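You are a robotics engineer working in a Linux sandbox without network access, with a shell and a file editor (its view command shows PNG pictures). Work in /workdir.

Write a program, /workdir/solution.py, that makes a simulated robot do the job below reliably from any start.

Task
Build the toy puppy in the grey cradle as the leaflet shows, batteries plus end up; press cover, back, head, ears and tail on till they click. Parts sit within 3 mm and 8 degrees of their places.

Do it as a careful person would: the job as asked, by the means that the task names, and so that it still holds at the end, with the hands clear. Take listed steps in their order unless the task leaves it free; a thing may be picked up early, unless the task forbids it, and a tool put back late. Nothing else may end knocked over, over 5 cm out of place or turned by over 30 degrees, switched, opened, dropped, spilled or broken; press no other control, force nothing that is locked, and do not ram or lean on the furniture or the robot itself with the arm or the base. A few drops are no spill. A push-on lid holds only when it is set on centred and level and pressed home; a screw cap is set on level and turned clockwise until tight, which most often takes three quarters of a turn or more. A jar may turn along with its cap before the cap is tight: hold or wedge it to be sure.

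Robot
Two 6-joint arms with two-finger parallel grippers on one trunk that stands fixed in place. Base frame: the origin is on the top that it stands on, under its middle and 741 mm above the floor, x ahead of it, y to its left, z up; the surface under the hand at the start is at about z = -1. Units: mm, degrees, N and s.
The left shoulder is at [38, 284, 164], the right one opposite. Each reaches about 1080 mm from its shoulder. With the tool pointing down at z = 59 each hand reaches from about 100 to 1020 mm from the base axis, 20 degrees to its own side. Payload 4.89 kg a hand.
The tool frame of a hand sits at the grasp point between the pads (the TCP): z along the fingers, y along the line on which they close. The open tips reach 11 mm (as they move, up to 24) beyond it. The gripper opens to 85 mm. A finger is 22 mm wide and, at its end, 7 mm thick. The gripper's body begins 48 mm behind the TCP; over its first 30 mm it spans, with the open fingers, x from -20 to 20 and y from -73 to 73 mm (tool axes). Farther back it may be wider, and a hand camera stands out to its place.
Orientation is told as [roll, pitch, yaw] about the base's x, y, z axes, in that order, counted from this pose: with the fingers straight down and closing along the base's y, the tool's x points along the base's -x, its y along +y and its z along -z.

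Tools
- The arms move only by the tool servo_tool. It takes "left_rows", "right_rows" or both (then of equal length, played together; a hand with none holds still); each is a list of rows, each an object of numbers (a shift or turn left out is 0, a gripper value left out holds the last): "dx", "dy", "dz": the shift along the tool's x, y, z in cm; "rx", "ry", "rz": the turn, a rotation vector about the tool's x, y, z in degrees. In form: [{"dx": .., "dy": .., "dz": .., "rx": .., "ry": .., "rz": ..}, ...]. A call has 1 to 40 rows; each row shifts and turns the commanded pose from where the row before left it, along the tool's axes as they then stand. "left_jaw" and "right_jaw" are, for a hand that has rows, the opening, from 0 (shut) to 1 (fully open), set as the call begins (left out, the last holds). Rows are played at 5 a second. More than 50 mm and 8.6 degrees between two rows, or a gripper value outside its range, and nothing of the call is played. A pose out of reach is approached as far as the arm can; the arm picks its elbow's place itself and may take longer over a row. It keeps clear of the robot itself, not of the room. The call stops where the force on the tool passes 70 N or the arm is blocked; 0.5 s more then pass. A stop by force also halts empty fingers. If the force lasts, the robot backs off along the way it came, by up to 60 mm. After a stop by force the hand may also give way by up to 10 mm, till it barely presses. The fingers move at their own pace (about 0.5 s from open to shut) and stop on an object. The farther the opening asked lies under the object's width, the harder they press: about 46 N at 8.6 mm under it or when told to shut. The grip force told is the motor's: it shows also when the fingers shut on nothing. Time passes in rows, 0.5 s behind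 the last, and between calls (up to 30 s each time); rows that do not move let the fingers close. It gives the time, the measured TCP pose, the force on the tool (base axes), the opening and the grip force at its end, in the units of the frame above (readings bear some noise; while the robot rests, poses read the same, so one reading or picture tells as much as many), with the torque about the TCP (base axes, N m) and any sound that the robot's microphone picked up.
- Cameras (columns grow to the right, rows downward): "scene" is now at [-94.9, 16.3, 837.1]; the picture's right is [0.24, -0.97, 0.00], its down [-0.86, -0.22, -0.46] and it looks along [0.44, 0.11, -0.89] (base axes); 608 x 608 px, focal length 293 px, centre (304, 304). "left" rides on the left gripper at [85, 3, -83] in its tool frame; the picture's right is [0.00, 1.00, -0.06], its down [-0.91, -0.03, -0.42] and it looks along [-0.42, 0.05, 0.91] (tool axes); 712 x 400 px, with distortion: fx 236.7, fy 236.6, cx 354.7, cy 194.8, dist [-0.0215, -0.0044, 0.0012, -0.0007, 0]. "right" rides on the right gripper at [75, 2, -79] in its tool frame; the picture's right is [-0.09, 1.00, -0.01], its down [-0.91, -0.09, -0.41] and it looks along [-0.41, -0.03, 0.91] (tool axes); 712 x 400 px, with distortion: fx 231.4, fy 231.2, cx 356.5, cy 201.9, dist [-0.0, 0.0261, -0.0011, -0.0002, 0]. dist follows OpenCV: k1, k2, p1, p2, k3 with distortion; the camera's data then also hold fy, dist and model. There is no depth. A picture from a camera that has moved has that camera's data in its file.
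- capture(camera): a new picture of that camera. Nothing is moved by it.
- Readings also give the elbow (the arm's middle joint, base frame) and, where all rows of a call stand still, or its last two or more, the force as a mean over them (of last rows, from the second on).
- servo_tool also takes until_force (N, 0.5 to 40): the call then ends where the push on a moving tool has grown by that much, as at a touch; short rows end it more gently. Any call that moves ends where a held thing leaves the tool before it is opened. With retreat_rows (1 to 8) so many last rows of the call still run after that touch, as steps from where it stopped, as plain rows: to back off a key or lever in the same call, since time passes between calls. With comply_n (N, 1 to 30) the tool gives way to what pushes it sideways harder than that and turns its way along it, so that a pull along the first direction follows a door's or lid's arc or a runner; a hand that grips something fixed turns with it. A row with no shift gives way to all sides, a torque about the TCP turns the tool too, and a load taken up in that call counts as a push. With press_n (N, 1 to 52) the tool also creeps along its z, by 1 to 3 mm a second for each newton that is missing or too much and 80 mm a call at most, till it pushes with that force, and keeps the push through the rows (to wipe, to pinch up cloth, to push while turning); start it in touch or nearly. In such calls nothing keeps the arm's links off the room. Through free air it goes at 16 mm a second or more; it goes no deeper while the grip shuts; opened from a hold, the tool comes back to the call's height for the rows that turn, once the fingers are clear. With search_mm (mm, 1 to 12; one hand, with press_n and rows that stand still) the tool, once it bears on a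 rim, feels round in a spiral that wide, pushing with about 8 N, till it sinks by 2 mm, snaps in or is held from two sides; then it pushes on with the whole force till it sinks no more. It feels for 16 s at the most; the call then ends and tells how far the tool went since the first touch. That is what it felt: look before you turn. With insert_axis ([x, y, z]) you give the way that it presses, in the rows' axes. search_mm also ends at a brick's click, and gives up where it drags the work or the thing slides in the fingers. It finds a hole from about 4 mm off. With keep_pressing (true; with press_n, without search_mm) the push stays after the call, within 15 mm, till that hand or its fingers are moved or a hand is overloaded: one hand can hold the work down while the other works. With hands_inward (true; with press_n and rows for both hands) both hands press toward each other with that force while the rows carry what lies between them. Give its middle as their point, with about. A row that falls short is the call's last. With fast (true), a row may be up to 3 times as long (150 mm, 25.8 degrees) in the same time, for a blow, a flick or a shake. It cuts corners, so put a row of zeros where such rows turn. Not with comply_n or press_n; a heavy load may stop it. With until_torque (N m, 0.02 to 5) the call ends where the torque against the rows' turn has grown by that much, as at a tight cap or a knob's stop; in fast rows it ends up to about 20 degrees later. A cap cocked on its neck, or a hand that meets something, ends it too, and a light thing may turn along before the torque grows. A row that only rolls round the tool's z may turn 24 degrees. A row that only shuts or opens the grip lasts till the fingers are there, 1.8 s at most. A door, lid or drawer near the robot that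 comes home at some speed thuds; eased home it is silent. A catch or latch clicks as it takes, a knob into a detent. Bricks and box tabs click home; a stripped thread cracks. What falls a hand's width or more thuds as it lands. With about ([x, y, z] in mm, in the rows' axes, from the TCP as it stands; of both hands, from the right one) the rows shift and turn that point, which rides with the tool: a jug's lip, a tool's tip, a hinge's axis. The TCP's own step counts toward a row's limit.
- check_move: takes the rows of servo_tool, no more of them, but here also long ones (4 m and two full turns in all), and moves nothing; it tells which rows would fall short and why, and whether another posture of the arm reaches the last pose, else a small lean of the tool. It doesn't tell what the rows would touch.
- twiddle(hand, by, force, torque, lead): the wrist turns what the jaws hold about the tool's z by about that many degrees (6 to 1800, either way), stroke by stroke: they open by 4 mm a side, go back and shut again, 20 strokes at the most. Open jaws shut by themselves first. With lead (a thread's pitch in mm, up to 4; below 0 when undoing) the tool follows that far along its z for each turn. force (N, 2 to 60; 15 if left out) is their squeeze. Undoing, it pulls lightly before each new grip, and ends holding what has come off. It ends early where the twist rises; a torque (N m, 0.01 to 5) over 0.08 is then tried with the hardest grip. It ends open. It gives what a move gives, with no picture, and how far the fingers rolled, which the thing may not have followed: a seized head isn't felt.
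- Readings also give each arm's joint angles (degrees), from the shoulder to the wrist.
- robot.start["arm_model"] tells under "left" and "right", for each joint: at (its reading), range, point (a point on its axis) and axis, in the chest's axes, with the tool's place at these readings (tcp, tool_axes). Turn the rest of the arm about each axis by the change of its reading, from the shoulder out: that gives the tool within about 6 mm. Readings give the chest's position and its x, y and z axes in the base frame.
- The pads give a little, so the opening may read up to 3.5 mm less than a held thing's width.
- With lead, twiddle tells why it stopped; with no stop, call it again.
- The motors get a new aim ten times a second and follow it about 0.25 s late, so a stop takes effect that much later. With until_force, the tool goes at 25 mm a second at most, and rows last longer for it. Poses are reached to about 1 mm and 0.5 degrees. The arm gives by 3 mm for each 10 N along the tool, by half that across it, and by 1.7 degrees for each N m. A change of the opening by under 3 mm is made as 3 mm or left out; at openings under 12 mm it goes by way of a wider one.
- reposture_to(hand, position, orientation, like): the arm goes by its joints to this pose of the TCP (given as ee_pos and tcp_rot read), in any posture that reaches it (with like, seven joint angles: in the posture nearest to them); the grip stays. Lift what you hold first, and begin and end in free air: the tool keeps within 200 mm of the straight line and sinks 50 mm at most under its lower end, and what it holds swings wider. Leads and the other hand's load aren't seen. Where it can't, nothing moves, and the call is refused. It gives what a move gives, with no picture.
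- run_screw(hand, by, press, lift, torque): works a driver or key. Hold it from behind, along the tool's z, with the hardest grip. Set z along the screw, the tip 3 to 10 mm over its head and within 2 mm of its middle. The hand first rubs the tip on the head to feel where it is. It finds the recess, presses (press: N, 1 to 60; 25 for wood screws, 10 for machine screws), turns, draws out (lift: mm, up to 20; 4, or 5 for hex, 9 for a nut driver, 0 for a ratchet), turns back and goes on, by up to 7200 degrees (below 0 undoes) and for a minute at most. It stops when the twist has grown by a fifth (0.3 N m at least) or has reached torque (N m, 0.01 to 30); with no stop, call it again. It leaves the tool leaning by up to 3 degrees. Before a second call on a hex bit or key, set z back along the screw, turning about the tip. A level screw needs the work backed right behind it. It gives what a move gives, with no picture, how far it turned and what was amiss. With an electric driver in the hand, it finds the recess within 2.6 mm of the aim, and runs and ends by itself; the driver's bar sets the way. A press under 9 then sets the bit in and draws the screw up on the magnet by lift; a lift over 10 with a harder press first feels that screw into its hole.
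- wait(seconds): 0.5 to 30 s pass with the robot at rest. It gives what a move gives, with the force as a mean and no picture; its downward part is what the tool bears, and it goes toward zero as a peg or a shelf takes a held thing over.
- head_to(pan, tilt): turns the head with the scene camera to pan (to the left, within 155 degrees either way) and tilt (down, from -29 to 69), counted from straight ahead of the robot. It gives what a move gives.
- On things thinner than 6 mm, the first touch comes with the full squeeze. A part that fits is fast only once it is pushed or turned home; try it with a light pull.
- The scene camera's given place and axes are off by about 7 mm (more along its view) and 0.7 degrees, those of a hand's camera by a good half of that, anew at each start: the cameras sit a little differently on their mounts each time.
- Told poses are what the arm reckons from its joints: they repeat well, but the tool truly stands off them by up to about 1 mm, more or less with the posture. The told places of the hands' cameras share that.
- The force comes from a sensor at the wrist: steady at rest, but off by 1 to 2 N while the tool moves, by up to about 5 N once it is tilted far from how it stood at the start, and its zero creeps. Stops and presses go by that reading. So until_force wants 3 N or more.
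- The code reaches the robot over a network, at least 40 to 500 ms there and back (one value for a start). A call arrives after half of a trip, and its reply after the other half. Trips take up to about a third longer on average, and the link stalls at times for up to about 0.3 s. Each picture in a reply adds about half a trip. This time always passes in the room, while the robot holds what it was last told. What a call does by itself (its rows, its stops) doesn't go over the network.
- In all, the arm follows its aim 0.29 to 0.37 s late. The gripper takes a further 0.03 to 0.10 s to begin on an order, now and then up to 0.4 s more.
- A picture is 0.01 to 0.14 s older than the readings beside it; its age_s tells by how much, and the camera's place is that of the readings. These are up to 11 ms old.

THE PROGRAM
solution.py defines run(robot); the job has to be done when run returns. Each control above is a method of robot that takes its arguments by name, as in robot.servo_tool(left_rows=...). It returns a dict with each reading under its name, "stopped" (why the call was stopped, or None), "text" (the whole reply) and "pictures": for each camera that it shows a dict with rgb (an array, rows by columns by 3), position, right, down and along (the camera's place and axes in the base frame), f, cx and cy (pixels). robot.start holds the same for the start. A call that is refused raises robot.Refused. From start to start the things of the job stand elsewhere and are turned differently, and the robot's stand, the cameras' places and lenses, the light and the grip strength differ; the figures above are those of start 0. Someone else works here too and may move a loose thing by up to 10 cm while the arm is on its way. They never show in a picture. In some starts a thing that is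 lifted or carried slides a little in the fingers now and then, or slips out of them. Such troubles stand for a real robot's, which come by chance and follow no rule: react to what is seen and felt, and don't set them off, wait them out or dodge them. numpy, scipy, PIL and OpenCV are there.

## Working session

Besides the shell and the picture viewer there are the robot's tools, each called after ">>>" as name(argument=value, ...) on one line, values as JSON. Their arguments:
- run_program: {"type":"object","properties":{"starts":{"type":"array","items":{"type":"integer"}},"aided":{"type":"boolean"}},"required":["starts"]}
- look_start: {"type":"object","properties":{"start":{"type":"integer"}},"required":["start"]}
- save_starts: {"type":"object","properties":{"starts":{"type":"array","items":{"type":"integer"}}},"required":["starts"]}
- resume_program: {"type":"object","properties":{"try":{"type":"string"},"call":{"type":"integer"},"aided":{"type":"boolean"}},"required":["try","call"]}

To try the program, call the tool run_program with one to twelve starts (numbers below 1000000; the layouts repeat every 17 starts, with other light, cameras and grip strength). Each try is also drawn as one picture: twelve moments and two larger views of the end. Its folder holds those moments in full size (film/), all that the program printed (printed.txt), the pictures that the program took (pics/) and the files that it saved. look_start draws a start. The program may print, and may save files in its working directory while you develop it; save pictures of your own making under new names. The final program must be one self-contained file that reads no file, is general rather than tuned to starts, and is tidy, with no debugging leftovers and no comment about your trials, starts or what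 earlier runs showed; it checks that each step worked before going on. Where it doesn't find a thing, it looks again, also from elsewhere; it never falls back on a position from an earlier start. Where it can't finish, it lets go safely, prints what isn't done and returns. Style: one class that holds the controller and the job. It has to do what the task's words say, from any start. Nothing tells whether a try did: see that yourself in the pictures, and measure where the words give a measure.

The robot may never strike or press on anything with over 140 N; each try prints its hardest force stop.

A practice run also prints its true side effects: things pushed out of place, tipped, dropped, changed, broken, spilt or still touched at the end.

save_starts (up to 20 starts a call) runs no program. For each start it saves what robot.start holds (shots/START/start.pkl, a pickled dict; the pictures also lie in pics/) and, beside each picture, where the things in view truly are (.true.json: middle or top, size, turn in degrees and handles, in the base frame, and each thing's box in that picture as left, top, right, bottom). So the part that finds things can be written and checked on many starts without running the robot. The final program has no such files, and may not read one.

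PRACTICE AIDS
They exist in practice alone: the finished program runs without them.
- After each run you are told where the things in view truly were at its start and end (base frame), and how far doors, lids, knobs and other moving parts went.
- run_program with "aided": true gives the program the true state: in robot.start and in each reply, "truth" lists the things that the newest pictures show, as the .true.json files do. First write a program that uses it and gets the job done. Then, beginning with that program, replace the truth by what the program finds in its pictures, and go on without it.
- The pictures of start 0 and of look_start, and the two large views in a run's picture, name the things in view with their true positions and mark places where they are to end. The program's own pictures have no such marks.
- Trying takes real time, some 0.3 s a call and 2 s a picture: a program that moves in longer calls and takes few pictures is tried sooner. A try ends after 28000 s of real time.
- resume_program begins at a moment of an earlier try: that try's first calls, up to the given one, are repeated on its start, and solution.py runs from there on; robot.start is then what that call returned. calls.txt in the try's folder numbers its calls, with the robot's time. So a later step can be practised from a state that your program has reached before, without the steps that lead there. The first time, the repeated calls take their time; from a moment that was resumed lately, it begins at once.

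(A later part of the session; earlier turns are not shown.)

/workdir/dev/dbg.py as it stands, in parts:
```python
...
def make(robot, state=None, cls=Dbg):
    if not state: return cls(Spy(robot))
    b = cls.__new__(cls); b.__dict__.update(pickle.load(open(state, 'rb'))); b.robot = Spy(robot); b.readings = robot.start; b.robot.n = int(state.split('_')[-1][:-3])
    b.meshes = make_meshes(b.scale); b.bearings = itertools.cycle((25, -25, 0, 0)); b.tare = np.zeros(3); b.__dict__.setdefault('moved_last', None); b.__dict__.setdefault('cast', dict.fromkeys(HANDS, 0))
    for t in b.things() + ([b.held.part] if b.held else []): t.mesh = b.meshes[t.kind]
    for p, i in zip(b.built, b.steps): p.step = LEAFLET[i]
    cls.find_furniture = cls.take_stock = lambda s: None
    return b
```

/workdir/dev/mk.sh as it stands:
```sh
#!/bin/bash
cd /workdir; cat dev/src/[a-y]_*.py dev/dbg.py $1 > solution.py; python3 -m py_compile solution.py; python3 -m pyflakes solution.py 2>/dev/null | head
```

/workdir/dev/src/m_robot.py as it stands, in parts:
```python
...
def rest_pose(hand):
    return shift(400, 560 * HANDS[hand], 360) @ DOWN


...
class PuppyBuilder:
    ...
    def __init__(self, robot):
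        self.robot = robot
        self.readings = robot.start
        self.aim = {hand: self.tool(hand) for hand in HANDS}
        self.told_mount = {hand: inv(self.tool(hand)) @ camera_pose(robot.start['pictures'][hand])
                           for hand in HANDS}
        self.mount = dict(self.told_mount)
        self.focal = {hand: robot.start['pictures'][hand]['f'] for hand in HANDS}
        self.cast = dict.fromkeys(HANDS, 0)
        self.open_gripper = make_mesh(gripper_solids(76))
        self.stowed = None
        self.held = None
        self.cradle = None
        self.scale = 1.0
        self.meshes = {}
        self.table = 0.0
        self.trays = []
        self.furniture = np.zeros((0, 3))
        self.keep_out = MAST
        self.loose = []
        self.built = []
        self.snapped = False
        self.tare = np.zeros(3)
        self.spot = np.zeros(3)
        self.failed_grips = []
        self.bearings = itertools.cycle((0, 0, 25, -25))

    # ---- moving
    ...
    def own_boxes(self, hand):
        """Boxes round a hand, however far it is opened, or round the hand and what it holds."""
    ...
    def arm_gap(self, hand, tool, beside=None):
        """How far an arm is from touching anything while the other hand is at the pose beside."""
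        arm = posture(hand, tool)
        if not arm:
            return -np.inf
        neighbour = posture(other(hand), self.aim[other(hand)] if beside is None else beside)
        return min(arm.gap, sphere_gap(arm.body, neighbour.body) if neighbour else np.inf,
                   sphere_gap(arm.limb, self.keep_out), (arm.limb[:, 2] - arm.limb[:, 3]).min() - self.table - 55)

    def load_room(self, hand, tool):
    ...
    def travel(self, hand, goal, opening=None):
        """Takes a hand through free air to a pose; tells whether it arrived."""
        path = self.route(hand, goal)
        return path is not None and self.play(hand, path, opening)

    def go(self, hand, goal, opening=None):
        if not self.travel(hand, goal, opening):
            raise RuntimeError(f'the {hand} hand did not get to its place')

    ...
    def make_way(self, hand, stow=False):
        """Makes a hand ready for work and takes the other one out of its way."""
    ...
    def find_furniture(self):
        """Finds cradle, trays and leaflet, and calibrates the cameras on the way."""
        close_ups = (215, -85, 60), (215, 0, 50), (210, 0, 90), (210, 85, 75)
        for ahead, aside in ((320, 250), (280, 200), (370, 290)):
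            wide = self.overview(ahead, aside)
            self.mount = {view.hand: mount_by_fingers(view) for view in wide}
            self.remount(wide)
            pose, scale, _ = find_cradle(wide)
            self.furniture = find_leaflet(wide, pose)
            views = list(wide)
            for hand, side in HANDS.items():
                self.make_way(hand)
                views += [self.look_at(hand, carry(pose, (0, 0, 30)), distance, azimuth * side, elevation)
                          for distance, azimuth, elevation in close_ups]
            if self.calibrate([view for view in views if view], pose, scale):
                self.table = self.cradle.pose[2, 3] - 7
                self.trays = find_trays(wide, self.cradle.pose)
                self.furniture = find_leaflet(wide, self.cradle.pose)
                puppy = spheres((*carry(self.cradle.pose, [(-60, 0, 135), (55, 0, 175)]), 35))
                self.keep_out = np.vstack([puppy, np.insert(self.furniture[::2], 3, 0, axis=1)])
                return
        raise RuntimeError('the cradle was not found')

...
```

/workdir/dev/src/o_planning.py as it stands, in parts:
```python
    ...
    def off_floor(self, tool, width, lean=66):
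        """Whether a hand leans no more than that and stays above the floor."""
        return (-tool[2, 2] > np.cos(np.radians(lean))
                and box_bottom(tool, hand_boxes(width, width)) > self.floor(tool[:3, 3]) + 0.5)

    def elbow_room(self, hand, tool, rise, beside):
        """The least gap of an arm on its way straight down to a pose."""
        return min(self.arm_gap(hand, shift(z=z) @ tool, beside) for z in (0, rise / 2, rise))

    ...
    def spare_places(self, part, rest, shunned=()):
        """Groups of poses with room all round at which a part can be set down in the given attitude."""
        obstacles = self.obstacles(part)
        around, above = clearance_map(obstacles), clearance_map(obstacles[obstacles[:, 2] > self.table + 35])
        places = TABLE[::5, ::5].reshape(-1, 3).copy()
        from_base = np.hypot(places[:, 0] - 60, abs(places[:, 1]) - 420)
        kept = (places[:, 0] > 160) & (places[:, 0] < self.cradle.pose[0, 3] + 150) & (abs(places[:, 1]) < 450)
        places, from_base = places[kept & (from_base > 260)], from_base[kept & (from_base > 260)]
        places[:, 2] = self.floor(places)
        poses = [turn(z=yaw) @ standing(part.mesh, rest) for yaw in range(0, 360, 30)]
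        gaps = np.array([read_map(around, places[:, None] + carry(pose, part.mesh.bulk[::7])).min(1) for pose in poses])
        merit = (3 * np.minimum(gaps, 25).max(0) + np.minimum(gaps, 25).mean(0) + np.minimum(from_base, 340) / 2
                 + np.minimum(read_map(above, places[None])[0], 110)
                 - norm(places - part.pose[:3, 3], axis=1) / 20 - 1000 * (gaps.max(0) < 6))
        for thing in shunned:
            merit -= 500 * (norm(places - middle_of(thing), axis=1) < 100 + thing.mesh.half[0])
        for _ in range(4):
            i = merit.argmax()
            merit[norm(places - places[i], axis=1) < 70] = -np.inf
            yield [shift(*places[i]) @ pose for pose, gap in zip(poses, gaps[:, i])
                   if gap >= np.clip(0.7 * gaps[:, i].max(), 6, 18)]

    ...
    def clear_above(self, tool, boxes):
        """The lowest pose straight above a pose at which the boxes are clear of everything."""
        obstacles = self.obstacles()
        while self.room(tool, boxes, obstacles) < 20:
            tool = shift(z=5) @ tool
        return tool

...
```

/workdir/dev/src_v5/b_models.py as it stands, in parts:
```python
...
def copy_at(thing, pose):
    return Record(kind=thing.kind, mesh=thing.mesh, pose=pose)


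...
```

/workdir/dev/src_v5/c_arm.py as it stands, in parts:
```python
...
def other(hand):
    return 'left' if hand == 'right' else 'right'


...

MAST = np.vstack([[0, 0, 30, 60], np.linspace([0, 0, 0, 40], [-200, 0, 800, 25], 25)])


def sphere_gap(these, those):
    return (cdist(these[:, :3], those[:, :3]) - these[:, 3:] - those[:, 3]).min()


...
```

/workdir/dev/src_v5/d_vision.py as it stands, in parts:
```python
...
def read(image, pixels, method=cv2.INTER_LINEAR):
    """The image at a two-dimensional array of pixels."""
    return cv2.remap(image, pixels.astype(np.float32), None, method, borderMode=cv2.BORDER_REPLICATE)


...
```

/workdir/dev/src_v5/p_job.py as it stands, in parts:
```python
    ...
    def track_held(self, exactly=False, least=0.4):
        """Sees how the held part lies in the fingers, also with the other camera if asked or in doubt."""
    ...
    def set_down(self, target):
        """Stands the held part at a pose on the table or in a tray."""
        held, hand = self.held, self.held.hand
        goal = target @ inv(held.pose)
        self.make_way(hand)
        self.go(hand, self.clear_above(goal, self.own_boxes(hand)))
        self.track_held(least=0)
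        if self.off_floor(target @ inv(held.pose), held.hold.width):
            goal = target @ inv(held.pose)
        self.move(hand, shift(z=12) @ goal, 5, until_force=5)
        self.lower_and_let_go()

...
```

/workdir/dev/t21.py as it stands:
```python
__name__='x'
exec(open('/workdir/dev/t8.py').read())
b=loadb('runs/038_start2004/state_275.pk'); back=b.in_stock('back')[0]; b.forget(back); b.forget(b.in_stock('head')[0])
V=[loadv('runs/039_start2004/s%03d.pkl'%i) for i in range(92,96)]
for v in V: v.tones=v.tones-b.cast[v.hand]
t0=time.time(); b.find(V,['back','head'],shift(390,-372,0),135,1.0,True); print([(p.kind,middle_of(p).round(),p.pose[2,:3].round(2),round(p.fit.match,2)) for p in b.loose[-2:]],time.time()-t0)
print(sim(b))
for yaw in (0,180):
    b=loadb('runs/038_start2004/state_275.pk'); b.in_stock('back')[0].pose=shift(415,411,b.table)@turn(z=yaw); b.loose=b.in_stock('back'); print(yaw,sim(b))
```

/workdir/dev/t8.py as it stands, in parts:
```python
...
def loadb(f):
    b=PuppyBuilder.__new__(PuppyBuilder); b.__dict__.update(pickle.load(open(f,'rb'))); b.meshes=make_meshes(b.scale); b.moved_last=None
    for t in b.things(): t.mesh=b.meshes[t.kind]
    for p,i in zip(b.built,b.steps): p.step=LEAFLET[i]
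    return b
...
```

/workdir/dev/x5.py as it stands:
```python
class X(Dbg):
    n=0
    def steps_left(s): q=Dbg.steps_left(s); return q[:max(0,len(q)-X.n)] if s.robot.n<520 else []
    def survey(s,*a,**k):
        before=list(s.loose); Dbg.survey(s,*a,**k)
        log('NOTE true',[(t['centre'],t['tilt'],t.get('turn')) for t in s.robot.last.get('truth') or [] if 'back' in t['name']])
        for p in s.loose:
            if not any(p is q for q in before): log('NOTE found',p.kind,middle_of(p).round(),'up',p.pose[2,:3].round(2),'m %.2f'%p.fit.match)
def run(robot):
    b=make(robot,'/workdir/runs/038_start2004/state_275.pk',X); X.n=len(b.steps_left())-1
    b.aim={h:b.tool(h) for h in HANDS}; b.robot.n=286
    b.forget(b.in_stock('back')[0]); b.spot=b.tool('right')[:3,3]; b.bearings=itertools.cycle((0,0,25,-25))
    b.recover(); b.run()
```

View /tmp/a.jpg

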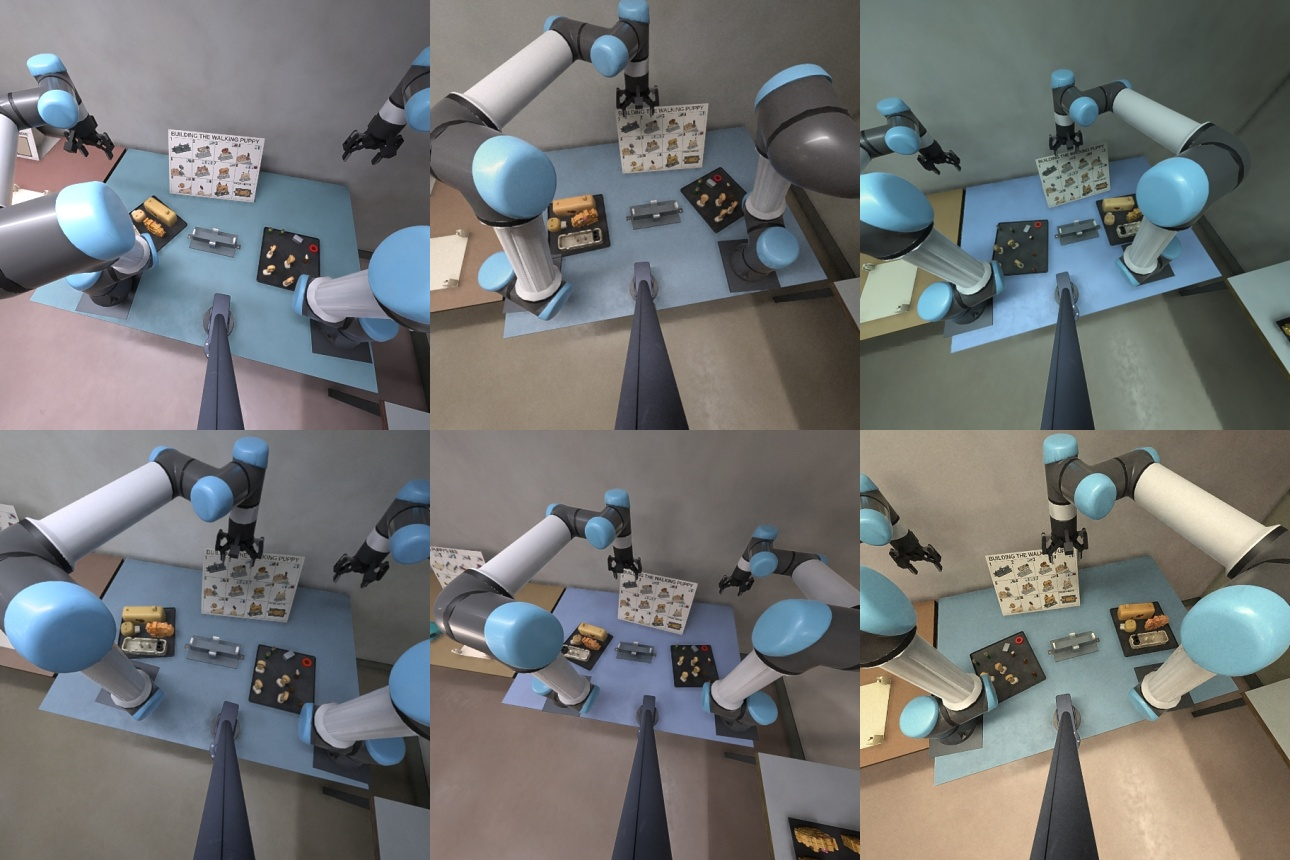

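```bash
cd /workdir && python3 - <<'P'
def sub(f,a,b):
    s=open(f).read(); assert s.count(a)==1,(f,a,s.count(a)); open(f,'w').write(s.replace(a,b))
sub('dev/src/c_arm.py','''[-200, 0, 800, 25], 25)])
''','''[-200, 0, 800, 25], 25)])
FENCE = np.array([720, 830])  # ahead and to either side; a wall stands right behind the table
''')
f='dev/src/m_robot.py'
sub(f,'''                   sphere_gap(arm.limb, self.keep_out), (arm.limb[:, 2] - arm.limb[:, 3]).min() - self.table - 55)
''','''                   sphere_gap(arm.limb, self.keep_out), (arm.limb[:, 2] - arm.limb[:, 3]).min() - self.table - 55,
                   (FENCE - abs(arm.body[:, :2]) - arm.body[:, 3:]).min())
''')
sub(f,'''        self.failed_grips = []
''','''        self.failed_grips = []
        self.failed_places = []
''')
sub('dev/src/o_planning.py','''        for thing in shunned:
''','''        for thing in [*shunned, *self.failed_places]:
''')
sub('dev/src/p_job.py','''        self.make_way(hand)
        self.go(hand, self.clear_above(goal, self.own_boxes(hand)))
        self.track_held(least=0)
''','''        self.make_way(hand)
        if not self.travel(hand, self.clear_above(goal, self.own_boxes(hand))):
            self.failed_places.append(copy_at(held.part, target))
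            raise RuntimeError('the place to set it down was not reached')
        self.track_held(least=0)
''')
sub('dev/src/p_job.py','''        if self.off_floor(target @ inv(held.pose), held.hold.width):
            goal = target @ inv(held.pose)
''','''        amended = target @ inv(held.pose)
        if self.off_floor(amended, held.hold.width) and self.elbow_room(hand, amended, 60, rest_pose(other(hand))) > -8:
            goal = amended
''')
sub('dev/dbg.py',"b.__dict__.setdefault('moved_last', None)","b.__dict__.setdefault('failed_places', [])")
sub('dev/t8.py',"b.moved_last=None","b.failed_places=[]")
P
grep -n "def copy_at" -A3 dev/src/*.py; bash dev/final.sh; python3 dev/t21.py; tail -3 dev/t14.py | cut -c1-80; ls dev/*.py | tr '\n' ' '; bash dev/mk.sh dev/x5.py
```

```text
dev/src/b_models.py:227:def copy_at(thing, pose):
dev/src/b_models.py-228-    return Record(kind=thing.kind, mesh=thing.mesh, pose=pose)
dev/src/b_models.py-229-
dev/src/b_models.py-230-
unused globals ['run']
unused methods ['__init__']
unread attrs set()
long [] blank False
[('back', array([ 341., -368.,   27.]), array([ 0.  ,  0.87, -0.5 ]), np.float64(2.11)), ('head', array([ 310., -308.,   24.]), array([0., 0., 1.]), np.float64(1.79))] 46.84757399559021
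ASIDE bac:l0/w62/38S [345. 183.]ASIDE bac:l65/w58/6 [405. 420.]ear:l0/w12/8 
0 
180 
  for s in range(a,a+n):
    t0=time.time(); b=synth(s); head='%d cr%s %s'%(s,b.cradle.pose[:2,3].round()
    out=sim(b); print(head,' '.join(w for w in out.replace('left ','l').replace(
dev/cv.py dev/dbg.py dev/ds.py dev/ends.py dev/feas.py dev/final_v1.py dev/fitreach.py dev/gt.py dev/lib0.py dev/lib1.py dev/lint.py dev/mont.py dev/off.py dev/shp.py dev/shp2.py dev/shp3.py dev/shp4.py dev/sm.py dev/sub.py dev/sv.py dev/t1.py dev/t10.py dev/t11.py dev/t12.py dev/t13.py dev/t14.py dev/t2.py dev/t20.py dev/t21.py dev/t22.py dev/t23.py dev/t3.py dev/t4.py dev/t5.py dev/t6.py dev/t7.py dev/t8.py dev/t9.py dev/tr.py dev/vis0.py dev/wb.py dev/wb2.py dev/x1.py dev/x2.py dev/x3.py dev/x4.py dev/x5.py dev/x6.py dev/x7.py 
```

>>> resume_program(try="037_start2004", call=286, aided=true)

```text
start 2004: the program ran to its end; ended at 1200 s after 116 calls; force stops 0; side effects: none; picture: runs/043_start2004/film.png
truly, at the start (base frame, mm): belly shell middle [226.0, -414.0, 19.0], turned 89.0 degrees; tested gearbox middle [300.0, -454.0, 38.0], turned 11.0 degrees; green battery middle [393.0, 280.0, 24.0], turned -43.0 degrees; green battery middle [365.0, 213.0, 24.0], turned 143.0 degrees; left leg middle [272.0, 280.0, 37.0], turned -179.0 degrees; left leg middle [280.0, 209.0, 37.0], turned 118.0 degrees; right leg middle [176.0, 190.0, 37.0], turned -135.0 degrees; red collar middle [374.0, 79.0, 3.0], turned -125.0 degrees; battery cover middle [360.0, 138.0, 8.0], turned 57.0 degrees; back shell middle [389.0, -386.0, 41.0], turned 81.0 degrees; puppy head middle [317.0, -309.0, 25.0], turned 158.0 degrees; puppy tail middle [301.0, 121.0, 22.0], turned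 -178.0 degrees; puppy leaflet middle [582.0, -182.0, 119.0], turned -84.0 degrees
truly, at the end (base frame, mm): belly shell middle [287.0, -124.0, 63.0], turned -89.0 degrees; left leg middle [252.0, -69.0, 41.0], turned -89.0 degrees; left leg middle [253.0, -173.0, 41.0], turned -88.0 degrees; right leg middle [323.0, -172.0, 41.0], turned -89.0 degrees; right leg middle [322.0, -68.0, 41.0], turned -89.0 degrees; red collar middle [375.0, 79.0, 3.0], turned -125.0 degrees; back shell middle [287.0, -124.0, 115.0], turned -89.0 degrees; puppy head middle [308.0, -307.0, 25.0], turned 154.0 degrees; brown ear middle [138.0, 128.0, 13.0], turned 121.0 degrees; brown ear middle [212.0, 119.0, 13.0], turned 129.0 degrees; puppy tail middle [301.0, 121.0, 22.0], turned -178.0 degrees; body tray middle [308.0, -408.0, 1.0], turned -91.0 degrees
back: it is no longer where it was; trying again
The puppy is built.
```

```bash
cd /workdir && ls runs | tail -8 && grep -c "leant\|blocked" runs/043_*/log.txt; grep "leant\|blocked" runs/043_*/log.txt | cut -c1-400 | head; ls dev/src; wc -l dev/src/*; cat dev/final.sh dev/mk.sh
```

```text
037_start2009
037_start2010
038_start2004
039_start2004
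040_start2004
041_start2004
042_start2004
043_start2004
0
a_geometry.py
b_models.py
c_arm.py
d_vision.py
e_furniture.py
f_finding.py
g_parts.py
m_robot.py
n_seeing.py
o_planning.py
p_job.py
    81 dev/src/a_geometry.py
   232 dev/src/b_models.py
   153 dev/src/c_arm.py
   148 dev/src/d_vision.py
   129 dev/src/e_furniture.py
    80 dev/src/f_finding.py
   109 dev/src/g_parts.py
   341 dev/src/m_robot.py
   176 dev/src/n_seeing.py
   178 dev/src/o_planning.py
   331 dev/src/p_job.py
  1958 total
#!/bin/bash
cd /workdir; python3 - <<'P'
import glob,re
parts=[open(f).read().strip('\n') for f in sorted(glob.glob('dev/src/[a-y]_*.py'))]
s=parts[0]
for p in parts[1:]: s+=('\n\n' if p.startswith('    ') else '\n\n\n')+p
open('solution.py','w').write(s+'\n\n\ndef run(robot):\n    PuppyBuilder(robot).run()\n')
P
python3 -m py_compile solution.py; python3 dev/lint.py
#!/bin/bash
cd /workdir; cat dev/src/[a-y]_*.py dev/dbg.py $1 > solution.py; python3 -m py_compile solution.py; python3 -m pyflakes solution.py 2>/dev/null | head
```

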